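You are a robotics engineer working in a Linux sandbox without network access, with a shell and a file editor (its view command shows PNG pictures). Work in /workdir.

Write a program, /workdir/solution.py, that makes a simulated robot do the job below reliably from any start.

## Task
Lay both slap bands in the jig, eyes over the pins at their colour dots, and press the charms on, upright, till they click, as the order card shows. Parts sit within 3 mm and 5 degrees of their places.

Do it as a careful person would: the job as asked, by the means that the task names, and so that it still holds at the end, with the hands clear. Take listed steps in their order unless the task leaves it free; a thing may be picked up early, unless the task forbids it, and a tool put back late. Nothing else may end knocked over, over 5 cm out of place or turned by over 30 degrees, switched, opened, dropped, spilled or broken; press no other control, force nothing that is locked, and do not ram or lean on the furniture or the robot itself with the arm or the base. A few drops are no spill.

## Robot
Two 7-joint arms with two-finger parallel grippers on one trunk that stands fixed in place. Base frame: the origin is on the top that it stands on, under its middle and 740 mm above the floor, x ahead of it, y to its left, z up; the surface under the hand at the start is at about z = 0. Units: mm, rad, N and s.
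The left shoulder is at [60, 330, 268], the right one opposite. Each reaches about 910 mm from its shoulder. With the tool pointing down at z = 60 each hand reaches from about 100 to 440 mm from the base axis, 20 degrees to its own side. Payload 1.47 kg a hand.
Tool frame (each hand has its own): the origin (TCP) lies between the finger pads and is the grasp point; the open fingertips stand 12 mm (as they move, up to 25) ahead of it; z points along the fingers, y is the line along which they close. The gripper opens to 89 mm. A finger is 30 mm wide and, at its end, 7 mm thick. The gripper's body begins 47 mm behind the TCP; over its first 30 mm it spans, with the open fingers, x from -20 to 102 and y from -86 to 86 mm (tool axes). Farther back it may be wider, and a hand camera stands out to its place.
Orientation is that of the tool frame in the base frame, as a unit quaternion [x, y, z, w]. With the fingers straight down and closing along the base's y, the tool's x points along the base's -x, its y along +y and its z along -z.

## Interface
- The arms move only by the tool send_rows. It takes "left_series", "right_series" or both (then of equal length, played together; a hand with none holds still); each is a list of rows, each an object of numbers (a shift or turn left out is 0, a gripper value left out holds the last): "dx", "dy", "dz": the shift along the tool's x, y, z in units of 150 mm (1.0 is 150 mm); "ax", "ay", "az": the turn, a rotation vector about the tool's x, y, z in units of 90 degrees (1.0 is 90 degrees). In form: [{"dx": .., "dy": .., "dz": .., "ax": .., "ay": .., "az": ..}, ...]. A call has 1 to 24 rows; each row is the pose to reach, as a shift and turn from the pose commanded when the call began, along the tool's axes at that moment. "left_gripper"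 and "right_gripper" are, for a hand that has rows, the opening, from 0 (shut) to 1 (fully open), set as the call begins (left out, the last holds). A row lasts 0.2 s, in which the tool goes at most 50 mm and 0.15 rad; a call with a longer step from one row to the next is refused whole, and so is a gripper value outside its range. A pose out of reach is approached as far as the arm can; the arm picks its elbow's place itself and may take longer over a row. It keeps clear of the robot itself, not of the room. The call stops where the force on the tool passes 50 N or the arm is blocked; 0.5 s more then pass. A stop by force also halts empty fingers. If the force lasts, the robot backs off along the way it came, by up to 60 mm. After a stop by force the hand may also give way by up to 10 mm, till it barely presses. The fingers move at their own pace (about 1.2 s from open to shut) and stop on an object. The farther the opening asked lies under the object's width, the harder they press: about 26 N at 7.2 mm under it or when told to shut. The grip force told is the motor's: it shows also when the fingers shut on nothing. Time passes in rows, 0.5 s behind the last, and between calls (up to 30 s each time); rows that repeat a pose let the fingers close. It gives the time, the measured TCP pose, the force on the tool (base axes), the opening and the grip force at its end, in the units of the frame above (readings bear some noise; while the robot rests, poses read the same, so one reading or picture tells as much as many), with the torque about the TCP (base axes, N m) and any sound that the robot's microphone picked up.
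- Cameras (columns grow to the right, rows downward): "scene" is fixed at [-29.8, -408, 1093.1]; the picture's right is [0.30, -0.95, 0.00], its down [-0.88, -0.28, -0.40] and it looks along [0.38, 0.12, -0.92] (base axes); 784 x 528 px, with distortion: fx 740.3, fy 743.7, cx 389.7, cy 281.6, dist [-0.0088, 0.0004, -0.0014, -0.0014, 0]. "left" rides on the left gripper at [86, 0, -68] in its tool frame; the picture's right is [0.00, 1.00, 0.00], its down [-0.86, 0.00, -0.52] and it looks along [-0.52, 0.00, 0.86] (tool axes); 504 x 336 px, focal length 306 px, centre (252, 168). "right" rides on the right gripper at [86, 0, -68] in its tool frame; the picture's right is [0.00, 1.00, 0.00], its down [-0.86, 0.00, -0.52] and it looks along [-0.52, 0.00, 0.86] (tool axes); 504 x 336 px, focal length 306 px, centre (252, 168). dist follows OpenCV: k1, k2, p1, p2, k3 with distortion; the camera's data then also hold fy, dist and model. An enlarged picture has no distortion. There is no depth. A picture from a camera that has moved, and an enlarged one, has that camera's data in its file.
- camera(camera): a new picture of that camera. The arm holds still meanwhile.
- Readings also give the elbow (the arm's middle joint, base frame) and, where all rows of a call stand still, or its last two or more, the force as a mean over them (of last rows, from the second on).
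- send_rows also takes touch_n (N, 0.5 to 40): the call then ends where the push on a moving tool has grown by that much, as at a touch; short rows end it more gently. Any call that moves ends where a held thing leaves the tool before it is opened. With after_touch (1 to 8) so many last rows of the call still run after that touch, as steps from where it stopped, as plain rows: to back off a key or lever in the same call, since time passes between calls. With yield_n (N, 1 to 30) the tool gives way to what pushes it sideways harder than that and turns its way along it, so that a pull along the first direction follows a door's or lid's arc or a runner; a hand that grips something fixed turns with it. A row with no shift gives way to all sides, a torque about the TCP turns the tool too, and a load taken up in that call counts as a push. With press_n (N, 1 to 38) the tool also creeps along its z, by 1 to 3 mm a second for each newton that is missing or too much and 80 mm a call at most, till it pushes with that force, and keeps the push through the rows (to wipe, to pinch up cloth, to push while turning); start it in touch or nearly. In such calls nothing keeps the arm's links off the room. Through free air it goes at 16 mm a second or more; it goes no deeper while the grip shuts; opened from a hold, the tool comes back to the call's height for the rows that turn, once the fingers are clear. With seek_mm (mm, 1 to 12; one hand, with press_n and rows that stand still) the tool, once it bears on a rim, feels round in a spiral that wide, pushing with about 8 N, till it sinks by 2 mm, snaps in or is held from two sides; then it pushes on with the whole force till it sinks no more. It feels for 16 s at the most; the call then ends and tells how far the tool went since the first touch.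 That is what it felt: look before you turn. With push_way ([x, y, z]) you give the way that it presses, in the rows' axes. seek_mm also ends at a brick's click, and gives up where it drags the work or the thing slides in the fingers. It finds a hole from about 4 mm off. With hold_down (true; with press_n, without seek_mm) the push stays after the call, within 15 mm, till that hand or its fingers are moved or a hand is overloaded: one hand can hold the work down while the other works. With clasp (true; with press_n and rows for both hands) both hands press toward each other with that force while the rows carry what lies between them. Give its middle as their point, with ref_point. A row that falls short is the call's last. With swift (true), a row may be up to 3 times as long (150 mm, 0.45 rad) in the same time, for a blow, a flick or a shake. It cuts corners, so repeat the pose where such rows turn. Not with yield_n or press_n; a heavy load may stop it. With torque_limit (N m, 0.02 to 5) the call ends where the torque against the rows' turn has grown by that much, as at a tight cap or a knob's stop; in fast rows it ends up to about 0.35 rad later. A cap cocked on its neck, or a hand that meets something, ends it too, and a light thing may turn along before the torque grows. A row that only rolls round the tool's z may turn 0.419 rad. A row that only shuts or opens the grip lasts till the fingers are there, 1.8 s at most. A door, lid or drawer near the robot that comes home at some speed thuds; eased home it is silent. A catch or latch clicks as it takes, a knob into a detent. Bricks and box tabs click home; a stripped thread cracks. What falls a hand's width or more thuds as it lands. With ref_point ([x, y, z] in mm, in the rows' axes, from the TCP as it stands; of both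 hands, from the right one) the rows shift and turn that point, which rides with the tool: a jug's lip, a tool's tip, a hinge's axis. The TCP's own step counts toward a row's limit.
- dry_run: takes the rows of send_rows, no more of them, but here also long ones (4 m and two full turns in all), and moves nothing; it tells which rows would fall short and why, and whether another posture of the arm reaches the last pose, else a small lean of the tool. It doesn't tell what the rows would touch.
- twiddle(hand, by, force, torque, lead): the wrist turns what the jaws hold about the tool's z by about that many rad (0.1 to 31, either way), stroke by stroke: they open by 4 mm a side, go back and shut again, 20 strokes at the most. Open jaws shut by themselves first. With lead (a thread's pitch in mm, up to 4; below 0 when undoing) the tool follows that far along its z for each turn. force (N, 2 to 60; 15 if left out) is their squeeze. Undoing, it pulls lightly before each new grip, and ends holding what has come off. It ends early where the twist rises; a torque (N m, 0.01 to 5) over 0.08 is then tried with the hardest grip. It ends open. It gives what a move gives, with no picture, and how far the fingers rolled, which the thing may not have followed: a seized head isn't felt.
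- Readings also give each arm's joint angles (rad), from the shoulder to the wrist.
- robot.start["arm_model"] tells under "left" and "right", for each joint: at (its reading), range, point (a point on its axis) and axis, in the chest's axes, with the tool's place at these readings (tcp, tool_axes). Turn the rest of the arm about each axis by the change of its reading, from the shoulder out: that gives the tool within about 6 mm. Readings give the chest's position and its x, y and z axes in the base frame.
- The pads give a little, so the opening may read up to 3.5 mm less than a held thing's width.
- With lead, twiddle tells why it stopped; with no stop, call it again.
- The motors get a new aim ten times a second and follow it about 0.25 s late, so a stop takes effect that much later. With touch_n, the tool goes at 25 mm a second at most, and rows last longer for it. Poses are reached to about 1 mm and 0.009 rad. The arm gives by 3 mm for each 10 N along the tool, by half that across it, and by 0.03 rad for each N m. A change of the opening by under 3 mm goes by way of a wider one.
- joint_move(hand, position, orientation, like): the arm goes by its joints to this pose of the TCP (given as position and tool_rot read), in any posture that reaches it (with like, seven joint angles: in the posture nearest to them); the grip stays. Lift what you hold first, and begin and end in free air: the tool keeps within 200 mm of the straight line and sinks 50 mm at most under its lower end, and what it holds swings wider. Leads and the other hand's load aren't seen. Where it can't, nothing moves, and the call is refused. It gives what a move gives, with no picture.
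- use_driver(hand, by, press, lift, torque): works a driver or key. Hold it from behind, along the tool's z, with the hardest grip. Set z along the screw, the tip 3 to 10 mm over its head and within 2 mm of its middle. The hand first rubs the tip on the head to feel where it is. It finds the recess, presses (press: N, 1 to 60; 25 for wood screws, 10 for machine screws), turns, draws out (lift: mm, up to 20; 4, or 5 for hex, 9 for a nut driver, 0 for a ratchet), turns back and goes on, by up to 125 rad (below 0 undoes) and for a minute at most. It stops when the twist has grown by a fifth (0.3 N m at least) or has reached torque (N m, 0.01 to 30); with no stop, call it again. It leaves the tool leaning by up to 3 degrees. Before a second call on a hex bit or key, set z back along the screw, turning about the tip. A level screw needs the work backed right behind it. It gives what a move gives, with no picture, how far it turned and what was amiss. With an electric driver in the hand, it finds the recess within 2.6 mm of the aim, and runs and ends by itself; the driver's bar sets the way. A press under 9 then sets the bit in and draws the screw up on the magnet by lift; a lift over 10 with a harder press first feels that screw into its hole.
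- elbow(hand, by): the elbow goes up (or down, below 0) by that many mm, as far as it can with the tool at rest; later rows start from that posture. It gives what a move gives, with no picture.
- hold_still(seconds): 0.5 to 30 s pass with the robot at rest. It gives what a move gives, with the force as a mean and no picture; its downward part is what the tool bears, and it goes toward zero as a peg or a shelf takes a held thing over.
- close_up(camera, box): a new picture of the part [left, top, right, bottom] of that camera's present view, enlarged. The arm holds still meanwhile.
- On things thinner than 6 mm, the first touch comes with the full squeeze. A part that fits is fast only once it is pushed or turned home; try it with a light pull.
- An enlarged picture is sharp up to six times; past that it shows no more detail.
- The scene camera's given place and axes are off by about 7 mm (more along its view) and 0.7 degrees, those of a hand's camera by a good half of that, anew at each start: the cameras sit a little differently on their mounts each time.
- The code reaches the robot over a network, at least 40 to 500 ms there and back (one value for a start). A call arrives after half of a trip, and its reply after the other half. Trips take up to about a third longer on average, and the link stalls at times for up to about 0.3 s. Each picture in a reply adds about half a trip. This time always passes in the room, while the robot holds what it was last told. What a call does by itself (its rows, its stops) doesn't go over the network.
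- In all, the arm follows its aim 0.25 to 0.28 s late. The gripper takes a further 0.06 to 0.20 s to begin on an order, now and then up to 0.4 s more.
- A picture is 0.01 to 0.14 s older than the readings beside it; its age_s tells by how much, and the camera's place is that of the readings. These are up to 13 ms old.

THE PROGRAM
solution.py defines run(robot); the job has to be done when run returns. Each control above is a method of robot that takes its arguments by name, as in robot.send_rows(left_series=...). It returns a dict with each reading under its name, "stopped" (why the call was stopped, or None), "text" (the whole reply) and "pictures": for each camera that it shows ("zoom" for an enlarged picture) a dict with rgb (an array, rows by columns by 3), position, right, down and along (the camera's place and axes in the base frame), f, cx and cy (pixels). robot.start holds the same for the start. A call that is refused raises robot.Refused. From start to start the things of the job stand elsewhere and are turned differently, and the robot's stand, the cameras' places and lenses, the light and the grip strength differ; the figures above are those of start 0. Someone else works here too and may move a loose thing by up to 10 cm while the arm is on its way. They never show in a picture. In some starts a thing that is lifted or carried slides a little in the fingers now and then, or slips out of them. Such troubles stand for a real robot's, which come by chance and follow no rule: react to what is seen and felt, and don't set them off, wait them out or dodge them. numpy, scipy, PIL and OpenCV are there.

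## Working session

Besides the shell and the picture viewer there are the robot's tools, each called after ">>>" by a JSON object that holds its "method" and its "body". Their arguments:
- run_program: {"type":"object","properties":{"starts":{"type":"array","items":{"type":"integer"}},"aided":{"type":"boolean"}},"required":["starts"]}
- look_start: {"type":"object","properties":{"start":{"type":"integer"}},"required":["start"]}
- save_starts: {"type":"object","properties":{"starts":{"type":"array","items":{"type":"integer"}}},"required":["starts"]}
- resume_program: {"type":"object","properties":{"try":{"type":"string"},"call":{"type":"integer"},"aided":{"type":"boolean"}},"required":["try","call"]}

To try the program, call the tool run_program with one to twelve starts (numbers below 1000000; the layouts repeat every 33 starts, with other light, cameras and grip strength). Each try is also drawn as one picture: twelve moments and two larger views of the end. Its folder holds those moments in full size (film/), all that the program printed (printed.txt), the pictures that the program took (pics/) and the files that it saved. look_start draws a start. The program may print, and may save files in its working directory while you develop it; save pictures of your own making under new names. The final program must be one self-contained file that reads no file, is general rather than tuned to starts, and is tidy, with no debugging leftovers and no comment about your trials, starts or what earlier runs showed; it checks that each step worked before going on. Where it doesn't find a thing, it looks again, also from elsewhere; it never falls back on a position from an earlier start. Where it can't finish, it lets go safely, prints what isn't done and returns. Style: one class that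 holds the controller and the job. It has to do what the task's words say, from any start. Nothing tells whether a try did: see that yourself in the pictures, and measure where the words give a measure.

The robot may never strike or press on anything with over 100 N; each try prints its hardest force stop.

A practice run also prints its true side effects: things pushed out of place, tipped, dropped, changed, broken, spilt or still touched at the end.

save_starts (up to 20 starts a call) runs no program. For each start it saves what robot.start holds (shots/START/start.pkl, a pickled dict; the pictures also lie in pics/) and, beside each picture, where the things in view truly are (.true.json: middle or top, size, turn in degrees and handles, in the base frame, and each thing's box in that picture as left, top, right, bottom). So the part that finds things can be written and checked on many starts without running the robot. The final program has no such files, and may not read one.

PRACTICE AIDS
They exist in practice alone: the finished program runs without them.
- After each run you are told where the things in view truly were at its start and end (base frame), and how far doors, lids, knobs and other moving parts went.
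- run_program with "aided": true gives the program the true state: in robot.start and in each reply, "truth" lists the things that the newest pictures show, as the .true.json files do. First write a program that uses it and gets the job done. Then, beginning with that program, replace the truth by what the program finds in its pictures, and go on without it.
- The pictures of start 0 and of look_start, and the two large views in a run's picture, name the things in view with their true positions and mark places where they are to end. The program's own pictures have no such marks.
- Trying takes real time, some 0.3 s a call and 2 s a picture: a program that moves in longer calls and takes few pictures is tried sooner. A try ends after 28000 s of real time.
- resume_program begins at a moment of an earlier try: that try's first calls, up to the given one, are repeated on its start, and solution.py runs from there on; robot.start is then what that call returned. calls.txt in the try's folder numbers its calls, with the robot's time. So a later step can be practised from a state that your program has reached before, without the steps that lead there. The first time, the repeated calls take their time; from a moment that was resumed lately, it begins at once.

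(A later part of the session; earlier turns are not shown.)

```bash
cd /workdir; for s in 2 23 18; do echo "=== $s"; grep -n -E "hand_over|turn_band|Setback|While|find_band|put_aside|set_down|/take |check_band [TF]" runs/024_start$s/log.txt | cut -c1-230 | head -120; done > /tmp/o.txt; wc /tmp/o.txt; sed -n 1,95p /tmp/o.txt
```

```text
  227  2815 20435 /tmp/o.txt
=== 2
59:#69 t86.5 find_band/look_down_on L10 [172.9, 24.7, 247.9] F[-0.6, 0.9, 0.5] w89.1 {'gripper': 1.0} 
60:#70 pic find_band/look_down_on left [0, 0, 504, 336]
61:   find_band 183.7 33.8 20.3 y-55.22 t2.4 cpu0.3
65:#74 t92.1 lay_band/take L4 [183.3, 34.7, 53.5] F[0.5, -0.2, -0.4] w35.3 {'gripper': 0.4} 
66:#75 t93.9 lay_band/take L6 [183.2, 35.1, 38.5] F[-0.1, -0.7, 0.2] w35.3 {'touch_n': 5.0} 
68:#78 t97.9 hand_over/travel L9 [341.9, 165.1, 213.8] F[1.4, -0.3, 0.1] w16.8  ['stopped in row 9 (left hand): the held thing left the tool; the commanded pose is now the measured one']
69:Setback: the thing slipped out of the fingers
70:#80 t101.8 find_band/look_down_on L14 [356.8, 165.3, 247.6] F[0.1, 0.1, -0.3] w88.3 {'gripper': 1.0} 
71:#81 pic find_band/look_down_on left [0, 0, 504, 336]
72:   find_band 271.5 114.9 7.4 y-82.26 t6.0 cpu0.3
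76:#85 t107.5 lay_band/take L4 [271.6, 114.0, 41.9] F[-0.3, 0.0, -0.1] w36.4 {'gripper': 0.4} 
77:#86 t109.5 lay_band/take L6 [272.4, 115.7, 31.4] F[0.4, 0.2, 0.8] w36.4 {'touch_n': 5.0} ["stopped in row 6 (left hand): the force on the tool changed by as much as was asked; the commanded pose now lies on the row's line, as f
79:Setback: the fingers came down on something
81:#90 t115.9 find_band/look_down_on L14 [286.9, 116.6, 247.1] F[0.2, -0.1, -0.3] w88.4 {'gripper': 1.0} 
82:#91 pic find_band/look_down_on left [0, 0, 504, 336]
83:   find_band 271.5 115.7 8.2 y-82.39 t4.9 cpu0.3
87:#95 t121.3 lay_band/take L4 [269.4, 134.9, 40.8] F[-1.1, 1.1, 0.0] w36.3 {'gripper': 0.4} 
88:#96 t123.6 lay_band/take L6 [268.2, 135.5, 28.5] F[-1.5, -0.4, 2.2] w36.3 {'touch_n': 5.0} ["stopped in row 6 (left hand): the force on the tool changed by as much as was asked; the commanded pose now lies on the row's line, as
91:Setback: the thing is not in the fingers
93:#101 t131.0 find_band/look_down_on L14 [288.4, 118.5, 247.0] F[-0.7, 0.8, 0.3] w88.8 {'gripper': 1.0} 
94:#102 pic find_band/look_down_on left [0, 0, 504, 336]
95:   find_band 268.2 114.6 3.6 y-82.21 t1.6 cpu0.3
99:#106 t136.6 lay_band/take L4 [271.7, 96.2, 37.6] F[0.4, 0.2, 1.5] w35.9 {'gripper': 0.4} 
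100:#107 t138.2 lay_band/take L6 [271.1, 95.3, 31.4] F[-0.1, 1.5, 1.2] w35.9 {'touch_n': 5.0} ["stopped in row 5 (left hand): the force on the tool changed by as much as was asked; the commanded pose now lies on the row's line, as
102:Setback: the fingers came down on something
104:#111 t143.9 find_band/look_down_on L14 [283.6, 116.4, 248.8] F[0.0, 0.2, 0.0] w88.6 {'gripper': 1.0} 
105:#112 pic find_band/look_down_on left [0, 0, 504, 336]
106:   find_band 268.3 114.6 3.5 y-82.24 t1.1 cpu0.3
110:#116 t149.3 lay_band/take L4 [262.3, 157.4, 38.8] F[-0.2, 0.5, -0.7] w35.6 {'gripper': 0.4} 
111:#117 t151.1 lay_band/take L6 [262.7, 158.1, 24.6] F[0.3, -0.1, 2.0] w35.6 {'touch_n': 5.0} 
135:   check_band True cpu0.1
138:#139 t183.9 find_band/look_down_on R9 [148.5, -559.1, 247.5] F[-0.2, 0.0, 0.2] w89.0 {'gripper': 1.0} 
139:#140 pic find_band/look_down_on right [0, 0, 504, 336]
140:   find_band 164.2 -562.0 18.5 y-100.00 t3.7 cpu0.3
144:#144 t189.2 lay_band/take R4 [163.8, -562.1, 54.6] F[-0.3, -0.7, -0.1] w35.8 {'gripper': 0.4} 
145:#145 t191.2 lay_band/take R7 [164.1, -562.7, 38.7] F[0.6, -0.2, 0.7] w35.8 {'touch_n': 5.0} 
147:#148 t196.3 hand_over/travel R14 [347.9, -169.3, 218.0] F[-0.3, -0.2, -0.4] w24.8  
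148:#150 t199.5 hand_over/travel R12 [352.1, -19.7, 192.9] F[-0.3, -0.2, 1.0] w24.8  
149:#152 t204.9 hand_over/travel L20 [351.3, 170.8, 219.4] F[0.5, 0.1, 0.0] w35.5 {'gripper': 0.4} 
150:#154 t208.0 hand_over/travel L12 [349.1, 76.7, 247.5] F[-0.7, 0.0, 0.4] w35.5  
151:#155 t209.2 _seat_band/hand_over L3 [349.9, 38.6, 247.9] F[0.1, 0.4, -0.7] w35.5  
152:#156 t211.3 _seat_band/hand_over L7 [350.6, 18.5, 247.4] F[0.8, -0.1, -0.2] w35.5 {'touch_n': 4.0} 
153:#157 t213.5 hand_over/grip L1 [350.9, 18.7, 247.3] F[2.8, -0.8, 0.0] w24.8 {'gripper': 0.19} 
154:#158 t214.6 hand_over/grip R1 [352.6, -19.2, 192.7] F[-0.3, 0.3, 0.3] w36.0 {'gripper': 0.4} 
155:#159 t216.2 _seat_band/hand_over R5 [352.3, -90.2, 192.9] F[-0.2, 0.0, 0.8] w36.0  
156:#160 t219.3 _seat_band/hand_over R12 [349.2, -171.1, 219.5] F[0.7, 0.3, 0.1] w36.0  
157:#162 t224.0 hand_over/park R20 [109.6, -719.0, 300.6] F[0.3, 0.6, 1.1] w36.0  
158:#163 t227.0 _seat_band/hand_over L12 [349.4, 170.2, 219.0] F[-0.2, 0.4, -0.7] w24.8  
159:#165 t229.3 set_down/travel L8 [225.6, 97.5, 48.1] F[0.6, -1.1, 0.5] w24.8  
160:#166 t231.7 put_aside/set_down L9 [225.0, 96.3, 25.4] F[0.0, 0.9, 0.4] w24.8 {'touch_n': 3.0} 
162:#168 t234.3 set_down/let_go L4 [225.1, 96.5, 45.3] F[0.6, 0.2, -0.4] w36.0  
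163:Setback: EXPERIMENT flipped
165:#171 t239.3 find_band/look_down_on L14 [181.4, 131.3, 248.2] F[0.5, 1.0, 0.2] w88.7 {'gripper': 1.0} 
166:#172 pic find_band/look_down_on left [0, 0, 504, 336]
167:   find_band 193.6 141.1 3.9 y125.96 t3.5 cpu0.3
169:#175 t244.5 turn_band/take L4 [195.0, 142.5, 34.0] F[-0.3, 0.6, 0.5] w35.6 {'gripper': 0.4} 
171:#177 t247.1 turn_band/take L6 [192.7, 140.7, 24.8] F[0.2, 0.2, 0.1] w35.6 {'touch_n': 5.0} ["stopped in row 5 (left hand): the force on the tool changed by as much as was asked; the commanded pose now lies on the row's line, a
173:#180 t251.4 hand_over/travel L9 [349.3, 169.8, 221.1] F[0.2, -0.1, 0.3] w24.8  
174:#182 t254.5 hand_over/travel L12 [349.4, 21.3, 247.6] F[-0.3, -0.7, -0.9] w24.8  
175:#184 t259.2 hand_over/travel R20 [349.4, -169.1, 218.3] F[0.4, 0.2, -0.2] w36.0 {'gripper': 0.4} 
176:#186 t262.3 hand_over/travel R12 [350.5, -78.4, 192.8] F[0.4, 0.5, 0.3] w36.0  
177:#187 t263.7 turn_band/hand_over R4 [348.4, -36.4, 191.4] F[0.3, 1.0, -0.3] w36.0  
178:#188 t265.5 turn_band/hand_over R6 [349.8, -17.5, 192.0] F[-0.4, -0.4, -0.6] w36.0 {'touch_n': 4.0} 
179:#189 t266.9 hand_over/grip R1 [349.6, -17.6, 191.9] F[-0.3, -1.0, -0.1] w25.2 {'gripper': 0.19} 
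180:#190 t268.1 hand_over/grip L1 [349.4, 21.5, 247.6] F[-0.4, 0.7, -0.6] w36.1 {'gripper': 0.4} 
181:#191 t269.8 turn_band/hand_over L5 [350.7, 90.5, 247.2] F[-0.7, 0.0, -0.3] w36.1  
182:#192 t272.8 turn_band/hand_over L12 [350.7, 171.1, 221.0] F[0.0, -0.6, 0.0] w36.1  
183:#194 t277.5 hand_over/park L20 [110.1, 721.2, 299.7] F[0.4, -0.6, -0.1] w36.1  
184:#195 t280.5 turn_band/hand_over R12 [350.4, -170.5, 221.2] F[0.1, -0.6, -0.4] w24.7  
185:#197 t284.3 set_down/travel R15 [293.8, -349.1, 47.9] F[-0.2, 0.3, -0.9] w24.7  
186:#198 t287.0 put_aside/set_down R9 [295.6, -349.9, 25.1] F[0.2, 0.1, 0.5] w24.7 {'touch_n': 3.0} ["stopped in row 9 (right hand): the force on the tool changed by as much as was asked; the commanded pose now lies on the row's l
188:#200 t289.4 set_down/let_go R4 [295.7, -350.2, 45.3] F[-0.3, -0.8, -0.4] w36.0  
189:#202 t293.5 find_band/look_down_on R16 [351.5, -338.6, 247.2] F[-0.5, -0.7, -0.3] w88.9 {'gripper': 1.0} 
190:#203 pic find_band/look_down_on right [0, 0, 504, 336]
191:   find_band 351.5 -354.7 2.5 y174.68 t1.0 cpu0.3
195:#207 t298.9 lay_band/take R4 [351.5, -354.7, 38.7] F[1.0, 1.0, 0.2] w36.1 {'gripper': 0.4} 
196:#208 t300.7 lay_band/take R6 [351.4, -354.8, 24.5] F[0.8, 0.1, 0.4] w36.1 {'touch_n': 5.0} 
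208:Setback: the thing slipped out of the fingers
212:#221 t324.2 find_band/look_down_on L20 [230.2, 8.4, 258.8] F[0.1, 1.6, 0.1] w89.0 {'gripper': 1.0} 
213:#222 t326.7 find_band/look_down_on L6 [267.5, -206.8, 247.8] F[-0.1, 0.3, -0.6] w89.0 {'gripper': 1.0} 
214:#223 pic find_band/look_down_on left [0, 0, 504, 336]
215:   find_band 257.1 -213.5 23.5 y-17.01 t2.1 cpu0.4
220:#228 t333.1 lay_band/take L4 [258.0, -213.7, 58.7] F[0.0, -0.5, 1.0] w35.9 {'gripper': 0.4} 
221:#229 t334.9 lay_band/take L6 [258.5, -214.7, 44.4] F[-0.5, -0.7, 1.9] w35.9 {'touch_n': 5.0} 
247:   check_band True cpu0.1
=== 23
66:#77 t129.7 find_band/look_down_on L10 [148.0, 29.5, 245.5] F[0.1, 0.5, -0.4] w88.9 {'gripper': 1.0} 
67:#78 pic find_band/look_down_on left [0, 0, 504, 336]
68:   find_band 102.1 18.9 19.5 y-79.98 t3.7 cpu0.3
72:#82 t136.9 lay_band/take L4 [88.4, 86.1, 54.4] F[-0.6, 1.1, 1.0] w36.5 {'gripper': 0.4} 
73:#83 t139.1 lay_band/take L6 [89.0, 87.1, 40.5] F[-0.5, -1.1, 1.0] w36.5 {'touch_n': 5.0} 
75:#86 t144.8 hand_over/travel L10 [350.7, 172.4, 219.2] F[0.4, 0.7, -0.9] w25.3  
76:#88 t148.7 hand_over/travel L12 [349.5, 19.0, 194.3] F[-1.0, 0.2, -0.7] w24.8  
77:#90 t154.2 hand_over/travel R20 [346.3, -167.2, 219.9] F[-0.9, 0.6, 0.6] w36.5 {'gripper': 0.4} 
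```

```bash
cd /workdir; sed -n 96,230p /tmp/o.txt | grep -v "find_band/look" | cut -c1-170
```

```text
78:#92 t158.1 hand_over/travel R12 [351.4, -81.8, 248.3] F[-0.5, -0.2, 0.3] w36.5  
79:#93 t159.9 _seat_band/hand_over R4 [350.2, -41.1, 247.4] F[-0.8, -0.5, 0.1] w36.5  
80:#94 t162.1 _seat_band/hand_over R6 [350.4, -21.7, 248.1] F[-0.4, -0.1, -0.4] w36.5 {'touch_n': 4.0} 
81:#95 t164.4 hand_over/grip R1 [349.5, -21.9, 248.2] F[-3.5, 0.4, 0.2] w24.8 {'gripper': 0.19} 
82:#96 t166.6 hand_over/grip L1 [348.9, 19.2, 193.8] F[0.3, -0.5, 0.4] w36.2 {'gripper': 0.4} 
83:#97 t168.6 _seat_band/hand_over L5 [349.2, 88.2, 194.2] F[0.8, 0.2, 0.1] w36.2  
84:#98 t172.0 _seat_band/hand_over L12 [350.5, 171.3, 218.4] F[-0.3, -0.1, -0.5] w36.2  
85:#100 t177.7 hand_over/park L20 [110.1, 720.5, 301.4] F[-0.1, 0.4, 0.5] w36.2  
86:#101 t181.1 _seat_band/hand_over R12 [350.9, -169.6, 219.5] F[0.0, 0.6, -1.1] w24.8  
87:#103 t184.4 set_down/travel R9 [186.6, -56.5, 48.2] F[-0.3, 0.2, 0.0] w24.8  
88:#104 t187.7 put_aside/set_down R9 [187.9, -54.9, 25.3] F[-0.8, 0.5, 1.2] w24.8 {'touch_n': 3.0} ["stopped in row 9 (right hand): the force on the tool changed by as mu
90:#106 t191.1 set_down/let_go R4 [188.6, -54.4, 45.2] F[0.0, 1.5, -0.6] w35.5  
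91:Setback: EXPERIMENT flipped
95:   find_band 193.4 -44.4 5.9 y64.50 t2.9 cpu0.4
97:#113 t204.3 turn_band/take R4 [192.4, -44.2, 36.6] F[0.3, 0.3, 0.3] w36.0 {'gripper': 0.4} 
98:#114 t206.4 turn_band/take R6 [192.7, -45.2, 25.1] F[-0.5, 0.0, 0.0] w36.0 {'touch_n': 5.0} ["stopped in row 6 (right hand): the force on the tool changed by as much a
101:#118 t215.7 JOINT hand_over/travel/take_posture right like[-0.6, -0.3, -0.0, 2.4, 0.0, 0.9, -1.1] got[-0.6, -0.6, -0.0, 2.6, -0.0, 1.2, -1.0] 
102:#120 t219.8 hand_over/travel R9 [349.8, -171.1, 219.0] F[0.1, 0.4, 0.2] w24.9  
103:#122 t223.8 hand_over/travel R12 [350.8, -20.1, 248.7] F[0.3, 0.1, -0.4] w24.9  
104:#124 t229.3 hand_over/travel L20 [349.7, 168.7, 218.7] F[-0.2, -1.0, -0.9] w36.2 {'gripper': 0.4} 
105:#126 t233.3 hand_over/travel L12 [350.9, 77.2, 193.1] F[-0.2, -0.3, 0.3] w36.2  
106:#127 t235.1 turn_band/hand_over L4 [348.3, 35.8, 193.6] F[-1.3, 0.4, 0.1] w36.2  
107:#128 t237.5 turn_band/hand_over L7 [349.2, 15.2, 191.8] F[-0.4, -0.3, -0.4] w36.2 {'touch_n': 4.0} 
108:#129 t239.8 hand_over/grip L1 [349.7, 15.3, 191.8] F[0.3, 0.2, 0.0] w24.8 {'gripper': 0.19} 
109:#130 t242.2 hand_over/grip R1 [350.3, -19.1, 248.0] F[-0.3, -0.1, -0.2] w36.2 {'gripper': 0.4} 
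110:#131 t244.1 turn_band/hand_over R5 [351.7, -89.6, 248.1] F[1.1, 0.7, 0.0] w36.2  
111:#132 t247.5 turn_band/hand_over R12 [348.1, -167.8, 220.4] F[-0.2, -0.3, -0.1] w36.2  
112:#134 t253.1 hand_over/park R20 [109.6, -721.4, 298.4] F[0.6, 0.4, -0.6] w36.2  
113:#135 t256.5 turn_band/hand_over L12 [350.8, 170.6, 219.5] F[1.1, 0.2, 0.2] w24.8  
114:#137 t262.0 set_down/travel L20 [197.0, 63.1, 82.4] F[0.0, -0.3, -0.4] w24.8  
115:#138 t263.3 set_down/travel L2 [197.3, 62.2, 47.7] F[0.5, 0.4, -0.4] w24.8  
116:#139 t266.1 put_aside/set_down L9 [198.4, 63.7, 26.1] F[0.5, 0.3, -0.1] w24.8 {'touch_n': 3.0} 
118:#141 t269.6 set_down/let_go L4 [198.5, 63.9, 46.5] F[-0.7, 0.8, 0.3] w35.8  
121:   find_band 221.9 115.9 3.6 y64.01 t4.9 cpu0.3
125:#148 t281.3 lay_band/take L4 [225.0, 115.8, 40.0] F[-1.0, -0.6, -0.6] w36.0 {'gripper': 0.4} 
127:#150 t285.2 lay_band/take L6 [222.9, 115.4, 24.6] F[0.3, 0.5, 1.1] w36.0 {'touch_n': 5.0} ["stopped in row 6 (left hand): the force on the tool changed by as much as 
130:Setback: the thing slipped out of the fingers
134:   find_band 250.2 -9.5 10.0 y24.80 t3.5 cpu0.3
138:#161 t305.1 lay_band/take L4 [251.3, -9.7, 43.5] F[-0.5, -0.7, 0.4] w35.7 {'gripper': 0.4} 
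139:#162 t307.2 lay_band/take L6 [249.6, -9.6, 30.6] F[0.0, -0.2, 0.4] w35.7 {'touch_n': 5.0} 
175:   check_band True cpu0.1
181:   find_band 152.2 -520.6 18.8 y-122.49 t3.3 cpu0.3
187:#202 t378.1 lay_band/take R4 [152.8, -517.9, 53.2] F[-0.3, -0.5, -1.2] w35.9 {'gripper': 0.4} 
188:#203 t380.3 lay_band/take R6 [151.4, -518.9, 38.8] F[-0.1, 0.8, 0.4] w35.9 {'touch_n': 5.0} 
201:Setback: no way to the next pose
202:#218 t393.5 set_down/travel R7 [219.9, -535.5, 48.9] F[-0.1, -0.4, -0.5] w24.7  
203:#219 t396.4 put_aside/set_down R9 [219.8, -536.7, 25.4] F[0.2, 0.0, -0.6] w24.7 {'touch_n': 3.0} 
205:#221 t399.8 set_down/let_go R4 [220.1, -536.7, 45.7] F[0.1, 0.4, -0.7] w36.3  
211:   find_band 220.0 -537.5 2.3 y-112.33 t2.6 cpu0.3
215:#232 t420.6 lay_band/take R4 [218.6, -536.9, 39.3] F[0.8, -0.3, 0.3] w36.3 {'gripper': 0.4} 
216:#233 t422.8 lay_band/take R6 [219.4, -536.3, 24.7] F[0.6, 1.3, 0.8] w36.3 {'touch_n': 5.0} 
252:   check_band True cpu0.1
=== 18
90:   find_band 143.2 50.8 18.2 y-98.30 t0.5 cpu0.3
94:#107 t156.8 lay_band/take L4 [142.9, 53.3, 53.5] F[0.1, 0.1, 0.0] w35.4 {'gripper': 0.4} 
96:#109 t159.8 lay_band/take L6 [142.7, 51.4, 39.0] F[0.2, 0.5, -0.1] w35.4 {'touch_n': 5.0} 
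99:#113 t167.5 JOINT hand_over/travel/take_posture left like[-0.6, -0.3, -0.0, 2.4, 0.0, 0.9, -1.1] got[-0.6, -0.6, -0.0, 2.6, -0.0, 1.2, -1.1] 
100:#115 t170.2 hand_over/travel L9 [350.1, 169.3, 219.4] F[0.3, 0.5, 1.0] w25.1  
101:#117 t173.6 hand_over/travel L12 [349.8, 19.8, 247.9] F[0.3, -0.7, -0.1] w25.1  
102:#119 t178.6 hand_over/travel R20 [351.5, -170.4, 219.9] F[0.4, -0.2, -0.5] w35.5 {'gripper': 0.4} 
103:#121 t181.9 hand_over/travel R12 [349.3, -78.7, 192.0] F[0.5, 0.9, 0.1] w35.5  
104:#122 t183.2 _seat_band/hand_over R3 [349.8, -38.1, 193.4] F[0.5, -0.4, -0.4] w35.5  
105:#123 t185.0 _seat_band/hand_over R6 [350.4, -18.5, 191.5] F[0.7, -0.6, -0.4] w35.5 {'touch_n': 4.0} 
106:#124 t187.1 hand_over/grip R1 [350.2, -18.5, 191.5] F[-2.5, -0.1, 0.9] w25.0 {'gripper': 0.19} 
107:#125 t188.4 hand_over/grip L1 [349.6, 19.8, 248.8] F[-0.6, 0.8, -0.4] w36.2 {'gripper': 0.4} 
108:#126 t190.1 _seat_band/hand_over L5 [348.9, 90.0, 249.5] F[-0.4, 0.8, 0.2] w36.2  
109:#127 t193.9 _seat_band/hand_over L12 [350.3, 169.6, 219.6] F[0.3, -0.3, -0.3] w36.2  
110:#129 t199.5 hand_over/park L20 [110.6, 721.5, 302.0] F[1.4, -0.2, -0.8] w36.2  
111:#130 t202.6 _seat_band/hand_over R12 [350.6, -170.7, 220.1] F[-0.1, -0.4, -0.4] w25.0  
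112:#132 t206.8 set_down/travel R15 [187.4, -85.1, 45.5] F[-0.5, -0.5, -0.4] w25.0  
113:#133 t209.1 put_aside/set_down R8 [190.7, -86.8, 27.4] F[0.4, 0.6, -0.4] w25.0 {'touch_n': 3.0} 
115:#135 t211.7 set_down/let_go R4 [190.9, -85.8, 48.3] F[0.4, 0.9, -0.6] w35.6  
116:Setback: EXPERIMENT flipped
120:   find_band 244.2 -93.4 5.7 y-8.67 t3.6 cpu0.4
122:#142 t222.6 turn_band/take R4 [243.6, -94.1, 35.1] F[0.2, -0.7, -0.1] w35.1 {'gripper': 0.4} 
123:#143 t224.5 turn_band/take R6 [243.5, -91.9, 25.4] F[-0.4, 0.4, 1.1] w35.7 {'touch_n': 5.0} ["stopped in row 6 (right hand): the force on the tool changed by as much 
126:#147 t233.6 JOINT hand_over/travel/take_posture right like[-0.6, -0.3, -0.0, 2.4, 0.0, 0.9, -1.1] got[-0.6, -0.6, -0.0, 2.6, -0.0, 1.2, -1.1] 
127:#149 t236.3 hand_over/travel R9 [350.6, -169.0, 220.0] F[-1.0, 0.0, -0.9] w24.7  
128:#151 t239.6 hand_over/travel R12 [349.9, -20.1, 246.7] F[0.1, 0.6, 0.3] w24.7  
129:#153 t245.2 hand_over/travel L20 [348.7, 171.4, 220.9] F[0.3, 0.1, -0.1] w36.2 {'gripper': 0.4} 
130:#155 t249.3 hand_over/travel L12 [350.4, 74.2, 190.1] F[1.3, 0.1, 0.0] w36.2  
131:#156 t250.6 turn_band/hand_over L3 [350.7, 36.5, 193.9] F[-0.5, -0.5, 0.2] w36.2  
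132:#157 t252.7 turn_band/hand_over L7 [350.1, 14.7, 190.6] F[0.4, 0.2, -0.1] w36.2 {'touch_n': 4.0} 
133:#158 t254.7 hand_over/grip L1 [350.1, 14.9, 190.6] F[-0.6, 0.0, 0.6] w24.9 {'gripper': 0.19} 
134:#159 t256.0 hand_over/grip R1 [350.0, -20.5, 246.5] F[-0.3, 0.5, 0.7] w36.1 {'gripper': 0.4} 
135:#160 t257.6 turn_band/hand_over R5 [350.0, -91.3, 248.3] F[-0.4, -0.6, 0.0] w36.1  
136:#161 t260.7 turn_band/hand_over R12 [350.1, -170.6, 219.9] F[0.2, -0.1, -0.5] w36.1  
137:#163 t265.6 hand_over/park R20 [110.5, -720.4, 297.1] F[-0.5, 0.3, -0.2] w36.1  
138:#164 t268.7 turn_band/hand_over L12 [349.3, 170.9, 220.6] F[0.1, -0.4, -0.7] w24.9  
139:#166 t273.6 set_down/travel L20 [231.6, 62.9, 85.0] F[-0.5, 0.8, -1.3] w24.9  
140:#167 t274.9 set_down/travel L3 [228.5, 62.7, 48.1] F[0.4, 0.2, -0.6] w24.9  
141:#168 t277.4 put_aside/set_down L9 [226.3, 61.4, 26.6] F[0.0, -0.8, -0.5] w24.9 {'touch_n': 3.0} 
143:#170 t280.1 set_down/let_go L4 [227.9, 61.6, 45.3] F[0.1, 0.1, -0.4] w35.6  
146:   find_band 244.6 114.2 2.5 y70.95 t1.7 cpu0.3
150:#177 t290.6 lay_band/take L4 [246.0, 113.8, 39.8] F[0.1, 0.0, 0.5] w36.4 {'gripper': 0.4} 
151:#178 t292.8 lay_band/take L7 [244.5, 115.3, 24.7] F[0.4, -0.4, 0.3] w36.4 {'touch_n': 5.0} ["stopped in row 7 (left hand): the force on the tool changed by as much as
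176:   check_band True cpu0.1
182:   find_band 105.2 -501.1 19.6 y-58.09 t3.4 cpu0.4
188:#211 t346.3 lay_band/take R4 [117.1, -519.3, 54.7] F[0.4, 0.5, -0.2] w36.6 {'gripper': 0.4} 
189:#212 t348.4 lay_band/take R7 [117.5, -517.6, 38.8] F[0.4, -0.4, 0.9] w36.6 {'touch_n': 5.0} 
202:Setback: no way to the next pose
203:#227 t359.0 set_down/travel R15 [223.9, -466.9, 49.3] F[0.5, -0.3, -0.7] w24.8  
204:#228 t362.0 put_aside/set_down R10 [225.1, -464.3, 25.1] F[0.3, -0.2, 0.0] w24.8 {'touch_n': 3.0} ["stopped in row 10 (right hand): the force on the tool changed by a
206:#230 t364.6 set_down/let_go R4 [225.8, -462.1, 44.6] F[-0.5, -1.0, -0.6] w36.0  
212:   find_band 220.6 -484.9 2.7 y76.32 t1.2 cpu0.3
217:#242 t385.9 lay_band/take R4 [218.3, -484.8, 36.9] F[-0.2, -0.1, -0.2] w35.6 {'gripper': 0.4} 
219:#244 t388.9 lay_band/take R6 [220.7, -484.5, 26.1] F[-0.2, 0.2, -0.2] w35.6 {'touch_n': 5.0} 
220:#245 t390.0 lay_band/take R2 [220.8, -486.1, 24.9] F[0.0, 0.6, 0.0] w35.6 {'touch_n': 5.0} 
246:   check_band True cpu0.1
```

```bash
cd /workdir; sed -n 186,203p runs/024_start23/log.txt | cut -c1-330; echo; sed -n 187,204p runs/024_start18/log.txt | cut -c1-330
```

```text
   fit lay_band BAND 151.8 -520.0 20.4 y-122.51 t0.4 d[-0.3 -0.7  1.6] s0.94 [1.0, 0.7, 1.0, 1.0, 1.0, 0.8, 1.0, 1.0, 0.0]
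#202 t378.1 lay_band/take R4 [152.8, -517.9, 53.2] F[-0.3, -0.5, -1.2] w35.9 {'gripper': 0.4} 
#203 t380.3 lay_band/take R6 [151.4, -518.9, 38.8] F[-0.1, 0.8, 0.4] w35.9 {'touch_n': 5.0} 
#204 t382.4 take/grip R1 [151.6, -518.9, 38.8] F[-0.1, -0.1, 0.1] w24.7 {'gripper': 0.19} 
#206 t385.6 travel/take_posture R8 [297.8, -495.6, 218.4] F[0.0, 0.3, -0.6] w24.7  
#207 joint_move REFUSED travel/take_posture it found no way there; nothing moved
#208 joint_move REFUSED travel/take_posture it found no way there; nothing moved
#209 joint_move REFUSED travel/take_posture it found no way there; nothing moved
#210 joint_move REFUSED travel/take_posture it found no way there; nothing moved
#211 joint_move REFUSED travel/take_posture it found no way there; nothing moved
#212 joint_move REFUSED travel/take_posture it found no way there; nothing moved
#213 joint_move REFUSED travel/take_posture it found no way there; nothing moved
#214 joint_move REFUSED travel/take_posture it found no way there; nothing moved
#215 joint_move REFUSED travel/take_posture it found no way there; nothing moved
#216 joint_move REFUSED travel/take_posture it found no way there; nothing moved
Setback: no way to the next pose
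#218 t393.5 set_down/travel R7 [219.9, -535.5, 48.9] F[-0.1, -0.4, -0.5] w24.7  
#219 t396.4 put_aside/set_down R9 [219.8, -536.7, 25.4] F[0.2, 0.0, -0.6] w24.7 {'touch_n': 3.0} 

   fit lay_band BAND 105.7 -501.0 20.7 y-58.01 t0.5 d[0.2 0.5 1.2] s0.95 [1.0, 0.0, 0.0, 0.8, 0.8, 1.0, 1.0, 1.0, 1.0]
#211 t346.3 lay_band/take R4 [117.1, -519.3, 54.7] F[0.4, 0.5, -0.2] w36.6 {'gripper': 0.4} 
#212 t348.4 lay_band/take R7 [117.5, -517.6, 38.8] F[0.4, -0.4, 0.9] w36.6 {'touch_n': 5.0} 
#213 t350.4 take/grip R1 [117.5, -517.7, 38.9] F[0.0, -0.4, -0.1] w24.8 {'gripper': 0.19} 
#215 t353.3 travel/take_posture R9 [298.0, -493.6, 218.7] F[-0.2, 0.4, 0.3] w24.8  
#216 joint_move REFUSED travel/take_posture it found no way there; nothing moved
#217 joint_move REFUSED travel/take_posture it found no way there; nothing moved
#218 joint_move REFUSED travel/take_posture it found no way there; nothing moved
#219 joint_move REFUSED travel/take_posture it found no way there; nothing moved
#220 joint_move REFUSED travel/take_posture it found no way there; nothing moved
#221 joint_move REFUSED travel/take_posture it found no way there; nothing moved
#222 joint_move REFUSED travel/take_posture it found no way there; nothing moved
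#223 joint_move REFUSED travel/take_posture it found no way there; nothing moved
#224 joint_move REFUSED travel/take_posture it found no way there; nothing moved
#225 joint_move REFUSED travel/take_posture it found no way there; nothing moved
Setback: no way to the next pose
#227 t359.0 set_down/travel R15 [223.9, -466.9, 49.3] F[0.5, -0.3, -0.7] w24.8  
#228 t362.0 put_aside/set_down R10 [225.1, -464.3, 25.1] F[0.3, -0.2, 0.0] w24.8 {'touch_n': 3.0} ["stopped in row 10 (right hand): the force on the tool changed by as much as was asked; the commanded pose now lies on the row's line, as far along as the tool got"]
```

```bash
cd /workdir; cat src/d_card.py src/e_charm.py; cat src/[a-h]_*.py > /tmp/clean.py; cat /tmp/undef.py | head -50
```

```text
# ---------------------------------------------------------------- the order card

CARD_PITCH, CARD_ROW, CARD_DISC = 48.7, 48.1, 20.6
CARD_FACE = lattice((-199, 221), (-133, 167), [0])
DISC = Thing(body=np.vstack([ring(0, 0, 0, 25, np.arange(45, 140, 15) + half) for half in (0, 180)]),
             parts=[outline(ring(0, 0, 0, CARD_DISC, np.arange(0, 360, 5)), hole=True)])
SIGN_SCALE = 0.86 * CHARM_WIDTH / 2 / CARD_DISC
FACE_STEP = 0.125
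FACE = np.dstack(np.meshgrid(*[np.arange(-72, 73) * FACE_STEP] * 2) + (np.zeros((145, 145)),))
FACE_RADIUS = norm(FACE, axis=2)


def card_guess(views, colours):
    """The place where most of the lanes' colours is seen."""
    printed = mosaic(views, [sum(has_hue(view, colour) for colour in colours) for view in views], 90.0)
    densest = MAP.reshape(-1, 2)[np.argmax(cv2.GaussianBlur(printed, (0, 0), 70 / MAP_STEP))]
    return np.average(MAP, (0, 1), printed * (norm((MAP - densest) * (2, 1), axis=2) < 300) + 1e-9)


def strip_marks(view, colour):
    """Pixels of the eye and of the seven discs on the card's strip of this colour, or None."""
    _, labels, stats, _ = cv2.connectedComponentsWithStats(has_hue(view, colour).astype(np.uint8))
    for label in 1 + np.argsort(-stats[1:, cv2.CC_STAT_AREA])[:3]:
        strip = (labels == label).astype(np.uint8)
        hull = cv2.fillConvexPoly(np.zeros_like(strip), cv2.convexHull(cv2.findNonZero(strip)), 1)
        room = cv2.GaussianBlur(ndimage.distance_transform_edt((hull > strip) & (view.clear > 0.5)), (0, 0), 1.0)
        holes = []
        for _ in range(8):
            row, column = np.unravel_index(np.argmax(room), room.shape)
            holes.append((column, row, room[row, column]))
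            cv2.circle(room, (int(column), int(row)), int(1.45 * room[row, column]) + 1, 0.0, -1)
        holes = np.array(holes)
        holes = holes[np.argsort(norm(holes[:, :2] - holes[-1, :2], axis=1))]
        steps = np.maximum(norm(np.diff(holes[:, :2], axis=0), axis=1), 1)
        discs = holes[1:, 2] / steps
        if steps.min() > 8 and 0.25 < discs.min() and discs.max() < 0.6 and 0.04 < holes[0, 2] / steps[0] < 0.22:
            return holes[:, :2]
    return None


def planar_poses(view, points, pixels):
    """The poses of a flat pattern that bring its points onto these pixels, with their misses, best first."""
    flat = (np.asarray(pixels, float) - view.centre) / view.f
    _, turns, shifts, misses = cv2.solvePnPGeneric(points, flat, np.eye(3), None, flags=cv2.SOLVEPNP_IPPE)
    return [(view.eye @ frame(shift.ravel(), turn.ravel()), float(miss[0]) * view.f)
            for turn, shift, miss in zip(turns, shifts, misses) if np.isfinite(turn).all()]


def locate_card(view, colours):
    """The card's pose and, for each lane's colour, the places of its seven discs on the card."""
    strips = [strip_marks(view, colour) for colour in colours]
    if any(strip is None for strip in strips):
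        return None
    along, across = strips[0][-1] - strips[0][0], strips[0][3] - strips[1][3]
    upper = np.sign(along[1] * across[0] - along[0] * across[1])
    rows = [lattice((np.arange(8) - 3.5) * CARD_PITCH, [side * upper * CARD_ROW], [0]) for side in (1, -1)]
    for pose, miss in planar_poses(view, np.vstack(rows), np.vstack(strips))[:1]:
        if miss < 1.2:
            return pose, [row[1:] for row in rows]
    return None


def read_design(view, guess):
    """The sign on the card's disc at about this pose, as it looks on a charm."""
    disc = fit([view], DISC, guess, (3, 3, 8, 1.5, 1.5, .001), (3, 2, 1, 1))
    if disc.score < 0.6 or disc.seen[0] < 0.8 * len(trace(view, disc.pose, DISC.parts[0])[0]):
        return None
    face = cv2.GaussianBlur(sample(view.rgb, project(view, carry(disc.pose, FACE / SIGN_SCALE))[0]), (0, 0), 0.8)
    edge = CARD_DISC * SIGN_SCALE
    paint = np.median(face[(FACE_RADIUS > 0.8 * edge) & (FACE_RADIUS < 0.88 * edge)], 0)
    differs = norm(face - paint, axis=2) * (FACE_RADIUS < 0.88 * edge)
    mask = differs > 0.5 * np.percentile(differs[FACE_RADIUS < 0.88 * edge], 92)
    ink = np.median(face[ndimage.binary_erosion(mask, iterations=2)], 0)
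    fine = cv2.resize(differs.astype(np.float32), None, fx=4, fy=4, interpolation=cv2.INTER_CUBIC) > 0.5 * norm(ink - paint)
    parts = []
    for contour in cv2.findContours(fine.astype(np.uint8), cv2.RETR_LIST, cv2.CHAIN_APPROX_NONE)[0]:
        if len(contour) > 60:
            smooth = ndimage.gaussian_filter1d(contour[:, 0].astype(float), 4, axis=0, mode='wrap')[::4]
            points = ((smooth + 0.5) / 4 - 0.5) * FACE_STEP + FACE[0, 0, :2]
            parts.append(outline(np.c_[points, np.zeros(len(points))], convex=False))
    free = (ndimage.distance_transform_edt(~mask) * FACE_STEP > 0.8) & (FACE_RADIUS < 7.5)
    design = Thing(mask=mask.astype(np.float32), contrast=ink - paint, parts=parts, body=FACE[free][::37])
    design.rosette, design.middle, design.stretch = rosette(design.mask)
    inked = FACE[mask]
    design.shape = (np.vstack([part.points for part in parts]) - inked.mean(0)) / np.sqrt(inked.var(0).sum())
    folds = [n for n in range(1, 9) if mismatch(design, design, 2 * np.pi / n) < 0.1]
    design.round = len(folds) == 8
    design.folds = 2 if design.round else max(folds)
    return design


def mismatch(a, b, turn=0.0):
    """About the widest gap between the outlines of two designs, as a share of their size."""
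    gaps = norm(a.shape[:, None] - carry(level((0, 0, 0), turn), b.shape), axis=2)
    return max(np.percentile(gaps.min(axis), 97) for axis in (0, 1))


def same_colours(a, b):
    """Whether two contrasts of sign against ground agree in sense and hue."""
    hue_a, hue_b = a - a.mean(), b - b.mean()
    return a.mean() * b.mean() > 0 and hue_a @ hue_b > 0.8 * norm(hue_a) * norm(hue_b) and norm(hue_a) > 0.06 * norm(a)


# ---------------------------------------------------------------- charms

ROSETTE_RADII = np.arange(0.1, 3.0, 0.14)
ROSETTE_TURNS = np.arange(0, 360, 3)


def rosette(mask):
    """A shape in polar form with its slant and size taken out, and the middle and stretch that do so."""
    pixels = np.argwhere(mask > 0.5)[:, ::-1]
    middle = pixels.mean(0)
    values, axes = np.linalg.eigh(np.cov(pixels.T) + np.eye(2) / 12)
    stretch = axes * np.sqrt(values) @ axes.T
    polar = ROSETTE_RADII[:, None, None] * ring(0, 0, 0, 1, ROSETTE_TURNS)[:, :2]
    return sample(mask, middle + polar @ stretch), middle, stretch


def likeness(view, pose, design):
    """How well the picture shows this design on a charm at this pose, from 0 to 1."""
    inside = FACE_RADIUS < 8.0
    pixels, depth = project(view, carry(pose, FACE))
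    inside &= visible(view, pixels)
    if inside.sum() < 8000:
        return 0.0
    soft = cv2.GaussianBlur(design.mask, (0, 0), 1.0 + 0.8 * depth.mean() / view.f / FACE_STEP)
    shading = np.c_[np.ones(inside.sum()), FACE[inside][:, :2]]
    both = np.c_[soft[inside], sample(view.rgb, pixels)[inside]]
    both -= shading @ np.linalg.lstsq(shading, both, rcond=None)[0]
    sign, seen = both[:, 0], both[:, 1:]
    contrast = sign @ seen / (sign @ sign)
    if not same_colours(contrast, design.contrast):
        return 0.0
    return float(np.corrcoef(sign, seen @ contrast)[0, 1])


def sign_guesses(view, designs, size):
    """Rough poses of all shapes in the view that look like one of the designs; size is pixels per mm."""
    lab = cv2.cvtColor(cv2.GaussianBlur(view.rgb, (0, 0), max(0.6, 0.13 * size)) / 255, cv2.COLOR_RGB2Lab)
    channels = (lab[..., 0] * 2.55, lab[..., 1] * 2 + 110, lab[..., 2] * 2 + 100)
    finder = cv2.MSER_create(3, int(12 * size ** 2), int(140 * size ** 2), 0.5, 0.02)
    regions = [region for channel in channels
               for region in finder.detectRegions(np.clip(channel, 0, 255).astype(np.uint8))[0]]
    spectra = np.conj(np.fft.rfft([d.rosette * ROSETTE_RADII[:, None] for d in designs]))
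    areas = np.array([d.rosette.sum(1) @ ROSETTE_RADII for d in designs])
    corners = lattice((-5, 5), (-5, 5), [0])
    guesses = []
    for region in regions:
        low = region.min(0) - 1
        if np.ptp(region, axis=0).max() > 22 * size:
            continue
        mask = np.zeros(np.ptp(region, axis=0)[::-1] + 3, np.float32)
        mask[tuple((region - low).T[::-1])] = 1
        polar, middle, stretch = rosette(mask[::-1].copy())
        common = np.fft.irfft((spectra * np.fft.rfft(polar)).sum(1))
        shares = common / (areas[:, None] + polar.sum(1) @ ROSETTE_RADII - common)
        for index in np.nonzero(shares.max(1) > max(0.62, shares.max() - 0.08))[0]:
            design = designs[index]
            spokes = ((corners - FACE[0, 0])[:, :2] / FACE_STEP - design.middle) @ inv(design.stretch)
            near = np.nonzero(shares[index] > shares[index].max() - 0.05)[0]
            turns = Rotation.from_euler('z', ROSETTE_TURNS[near, None], degrees=True).as_matrix()[:, :2, :2]
            pixels = (middle + spokes @ turns.transpose(0, 2, 1) @ stretch) * (1, -1) + low + (0, len(mask) - 1)
            flat = ground(view, pixels, CHARM_THICK)[..., :2]
            sides = np.linalg.svd(np.stack([flat[:, 2] - flat[:, 0], flat[:, 1] - flat[:, 0]], 1), compute_uv=False)
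            skew = 1 - sides[:, 1] / sides[:, 0]
            choice = np.argmin(skew) if skew.min() < 0.06 else np.argmax(shares[index, near])
            guesses.append(Thing(share=shares[index].max(), design=design, pixels=pixels[choice]))
    guesses.sort(key=lambda guess: -guess.share)
    kept = []
    for guess in guesses:
        twins = [k for k in kept if k.design is guess.design and norm((k.pixels - guess.pixels).mean(0)) < 5 * size]
        if len(twins) < 2 and all(norm(k.pixels - guess.pixels, axis=1).max() > 0.8 * size for k in twins):
            kept.append(guess)
    return [(k.design, pose) for k in kept for pose, _ in planar_poses(view, corners, k.pixels) if tilt(pose) < FALLEN]


def upright(view, pose, design):
    """The turn that a fitted pose still lacks. A ring shows its top only in that its hole is slightly oval."""
    if not design.round:
        return np.eye(4)
    hole = min(norm(part.points, axis=1).mean() for part in design.parts)
    polar = (hole + np.linspace(-1.1, 1.1, 45))[:, None, None] * ring(0, 0, 0, 1, ROSETTE_TURNS)
    seen = sample(view.rgb, project(view, carry(pose, polar))[0]) @ design.contrast
    paint, ink = seen[:7].mean(0), seen[-7:].mean(0)
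    printed = sample(design.mask, (polar - FACE[0, 0])[..., :2] / FACE_STEP)
    seen, printed = (np.fft.fft(image.sum(0))[2] for image in ((seen - paint) / np.maximum(ink - paint, 1), printed))
    return level((0, 0, 0), -np.angle(seen * printed.real) / 2)


def fit_charm(view, design, guess, spread):
    pose = fit([view], design, guess, spread, (1.0, 0.7, 0.5, 0.4)).pose
    return Thing(design=design, pose=pose, score=likeness(view, pose, design))


def recognise(view, designs, distance):
    """The charms of these designs in the view, which lie at about this distance, the surest first."""
    found = []
    for design, guess in sign_guesses(view, designs, view.f / distance):
        if abs(guess[2, 3] - 15) < 0.3 * distance and likeness(view, guess, design) > 0.6:
            found.append(fit_charm(view, design, guess, (30, 30, 30, 15, 15, 15)))
    charms = []
    for charm in sorted(found, key=lambda c: 0.02 * tilt(c.pose) - c.score):
        charm.pixel = project(view, charm.pose[:3, 3])[0]
        sure = charm.score > (0.85 if tilt(charm.pose) < 2 * LEANING else 0.93)
        if sure and all(norm(charm.pixel - c.pixel) > 9 * view.f / distance for c in charms):
            charms.append(charm)
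    return charms


def find_rim(view, sign):
    """Fits the charm's body round a sign at this pose, which may lie nearer or farther than it seems."""
    eye = view.eye[:3, 3]
    rims = [trace(view, sign, part) for part in RIM.parts]
    points, ways = (np.vstack([rim[k][::3] for rim in rims]) for k in (0, 1))
    weights = np.concatenate([np.full(len(rim[0][::3]), part.weight) for rim, part in zip(rims, RIM.parts)])
    ratios = np.arange(0.93, 1.13, 0.008)
    shifts = lattice(*[np.arange(-0.8, 0.9, 0.2)] * 2, [0]) @ sign[:3, :3].T
    middles = (eye + ratios[:, None, None] * (sign[:3, 3] - eye) + shifts).reshape(-1, 3)
    colours = cv2.GaussianBlur(view.tint * SHADED, (0, 0), 1.0)
    pixels, onward = (project(view, middles[:, None] + (points + step * ways) @ sign[:3, :3].T)[0] for step in (0, 0.15))
    across = (onward - pixels)[..., ::-1] * (-1, 1)
    steps = np.minimum(norm(sample(colours, pixels + across) - sample(colours, pixels - across), axis=2), 0.08)
    pose = sign.copy()
    pose[:3, 3] = middles[np.argmax(steps * visible(view, pixels + across) * visible(view, pixels - across) @ weights)]
    rim = fit([view], RIM, pose, (1, 1, 2, .001, .001, .001), (0.4, 0.35))
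    return Thing(pose=rim.pose, sign=sign, agree=rim.agree)


def size_up(view, charm):
    """Measures a recognised charm. Its rim tells its distance and middle and, where the sign does not, its lean."""
    design, sign, eye = charm.design, charm.pose, view.eye[:3, 3]
    if tilt(sign) < LEANING:
        sign = fit_charm(view, design, level(sign[:3, 3], heading(sign)), (9, 9, 9, .2, .2, 60)).pose
    rim = find_rim(view, sign @ upright(view, sign, design))
    if rim.agree[0] < 0.75:
        turns = np.vstack([ring(0, 0, 0, rad(lean), np.arange(0, 360, 400 / lean)) for lean in (10, 20, 30)])
        signs = [fit_charm(view, design, rim.sign @ frame(turn=turn), (9, 9, 30, 1, 1, 9)) for turn in turns]
        rims = [find_rim(view, other.pose) for other in signs if other.score > charm.score - 0.015]
        rim = max([rim] + [other for other in rims if other.agree[0] > rim.agree[0] + 0.2], key=lambda r: r.agree @ (2, 1))
    ratio = (rim.pose[:3, 3] - eye) @ rim.sign[:3, 2] / ((rim.sign[:3, 3] - eye) @ rim.sign[:3, 2])
    printed = np.diag([ratio, ratio, ratio, 1.0])
    printed[:3, 3] = carry(inv(rim.pose), eye + ratio * (rim.sign[:3, 3] - eye))
    parts = [outline(carry(printed, part.points), convex=False) for part in design.parts]
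    return Thing(design=design, pose=rim.pose, printed=printed, score=charm.score, rim=rim.agree[0],
                 model=Thing(body=carry(printed, design.body), parts=parts + RIM.parts, contrast=design.contrast))


def refit(view, charm, guess, spread, reaches):
    """Fits a measured charm anew near a pose, and tells how surely its sign is seen there."""
    found = fit([view], charm.model, guess, spread, reaches)
    found.pose = found.pose @ upright(view, found.pose @ charm.printed, charm.design)
    found.likeness = likeness(view, found.pose @ charm.printed, charm.design)
    found.sure = max(found.likeness, found.agree[:-len(RIM.parts)].mean()) > 0.75
    return found


def markings(views, face):
    """Above 0 where the views show a sign on this face of a charm, below 0 where they show the plain underside and its hole."""
    marks = []
    for view in views:
        way = carry(inv(face), view.eye[:3, 3])
        pixels = project(view, carry(face, FACE))[0]
        annulus = (FACE_RADIUS > 4.5) & (FACE_RADIUS < 7.5) & visible(view, pixels)
        if way[2] > 0.3 * norm(way) and annulus.sum() > 4000:
            colours = cv2.GaussianBlur(np.log(sample(view.rgb, pixels) + 10), (0, 0), 2.0)
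            colours -= np.median(colours[annulus], 0)
            marks.append(2 * np.percentile(norm(colours[annulus], axis=1), 90) + np.median(colours[FACE_RADIUS < 2]))
    return np.mean(marks) if marks else 0.0


def find_fallen(views, place):
    """The pose of a charm at about this place that stands on its edge or lies on its face, or None.

    One view tells little of its height; several also show its hole, and may disagree a little.
    """
    def merit(result):
        sunk = max(0.0, -8 - carry(result.pose, CHARM_BODY)[:, 2].min())
        return result.score - 0.05 * len(views) * abs(np.sin(2 * tilt(result.pose))) - several * sunk / 15

    several = len(views) > 1
    model = BLANK if several else Thing(body=BLANK.body, parts=BLANK.parts[:1])
    leans, fits = [(0, 0), *product([35], range(0, 360, 60)), *product([90], range(0, 180, 20))], []
    for spread, reaches, needed in ((6, (5, 3, 2, 1, 0.6), 0.5), (2, (1.5, 1, 0.6), 0.8)):
        for lean, yaw in leans:
            guess = level(place - (0, 0, 4 * (several and spread > 2 and not lean)), rad(yaw)) @ frame(turn=(0, rad(lean), 0))
            fits.append(fit(views, model, guess @ frame(-CHARM_MIDDLE), [spread] * 3 + [12, 12, .001], reaches, several))
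        body = max(fits, key=merit)
        if body.agree[0] < needed:
            return None
        place = carry(body.pose, CHARM_MIDDLE)
    pose = fit(views, model, body.pose, (3, 3, 3, 2, 2, .001), (1.5, 1)).pose
    upper, lower = sorted((pose, pose @ frame(2 * CHARM_MIDDLE, (np.pi, 0, 0))), key=tilt)
    if tilt(upper) < FALLEN:
        return lower if markings(views, upper) < 0 else None
    return max(upper, lower, key=lambda face: markings(views, face))
import ast,sys,builtins,re
s=open('/workdir/solution.py').read().split('# ---- development')[0];t=ast.parse(s)
names={n.id for n in ast.walk(t) if isinstance(n,ast.Name) and isinstance(n.ctx,ast.Load)}
defs={n.id for n in ast.walk(t) if isinstance(n,ast.Name) and not isinstance(n.ctx,ast.Load)}|{n.name for n in ast.walk(t) if isinstance(n,(ast.FunctionDef,ast.ClassDef,ast.ExceptHandler))}|{n.arg for n in ast.walk(t) if isinstance(n,ast.arg)}|{(a.asname or a.name) for n in ast.walk(t) if isinstance(n,(ast.Import,ast.ImportFrom)) for a in n.names}
print('undefined',names-defs-set(dir(builtins)))
attrs={n.attr for n in ast.walk(t) if isinstance(n,ast.Attribute)}
print('unused',defs-names-attrs)
m={n.name for c in t.body if isinstance(c,ast.ClassDef) for n in c.body if isinstance(n,ast.FunctionDef)}|{n.attr for n in ast.walk(t) if isinstance(n,ast.Attribute) and isinstance(n.ctx,ast.Store)}
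print('self?',{n.attr for n in ast.walk(t) if isinstance(n,ast.Attribute) and isinstance(n.value,ast.Name) and n.value.id=='self'}-m)
print('long',[(i+1,len(l)) for i,l in enumerate(s.split('\n')) if len(l)>130])
```

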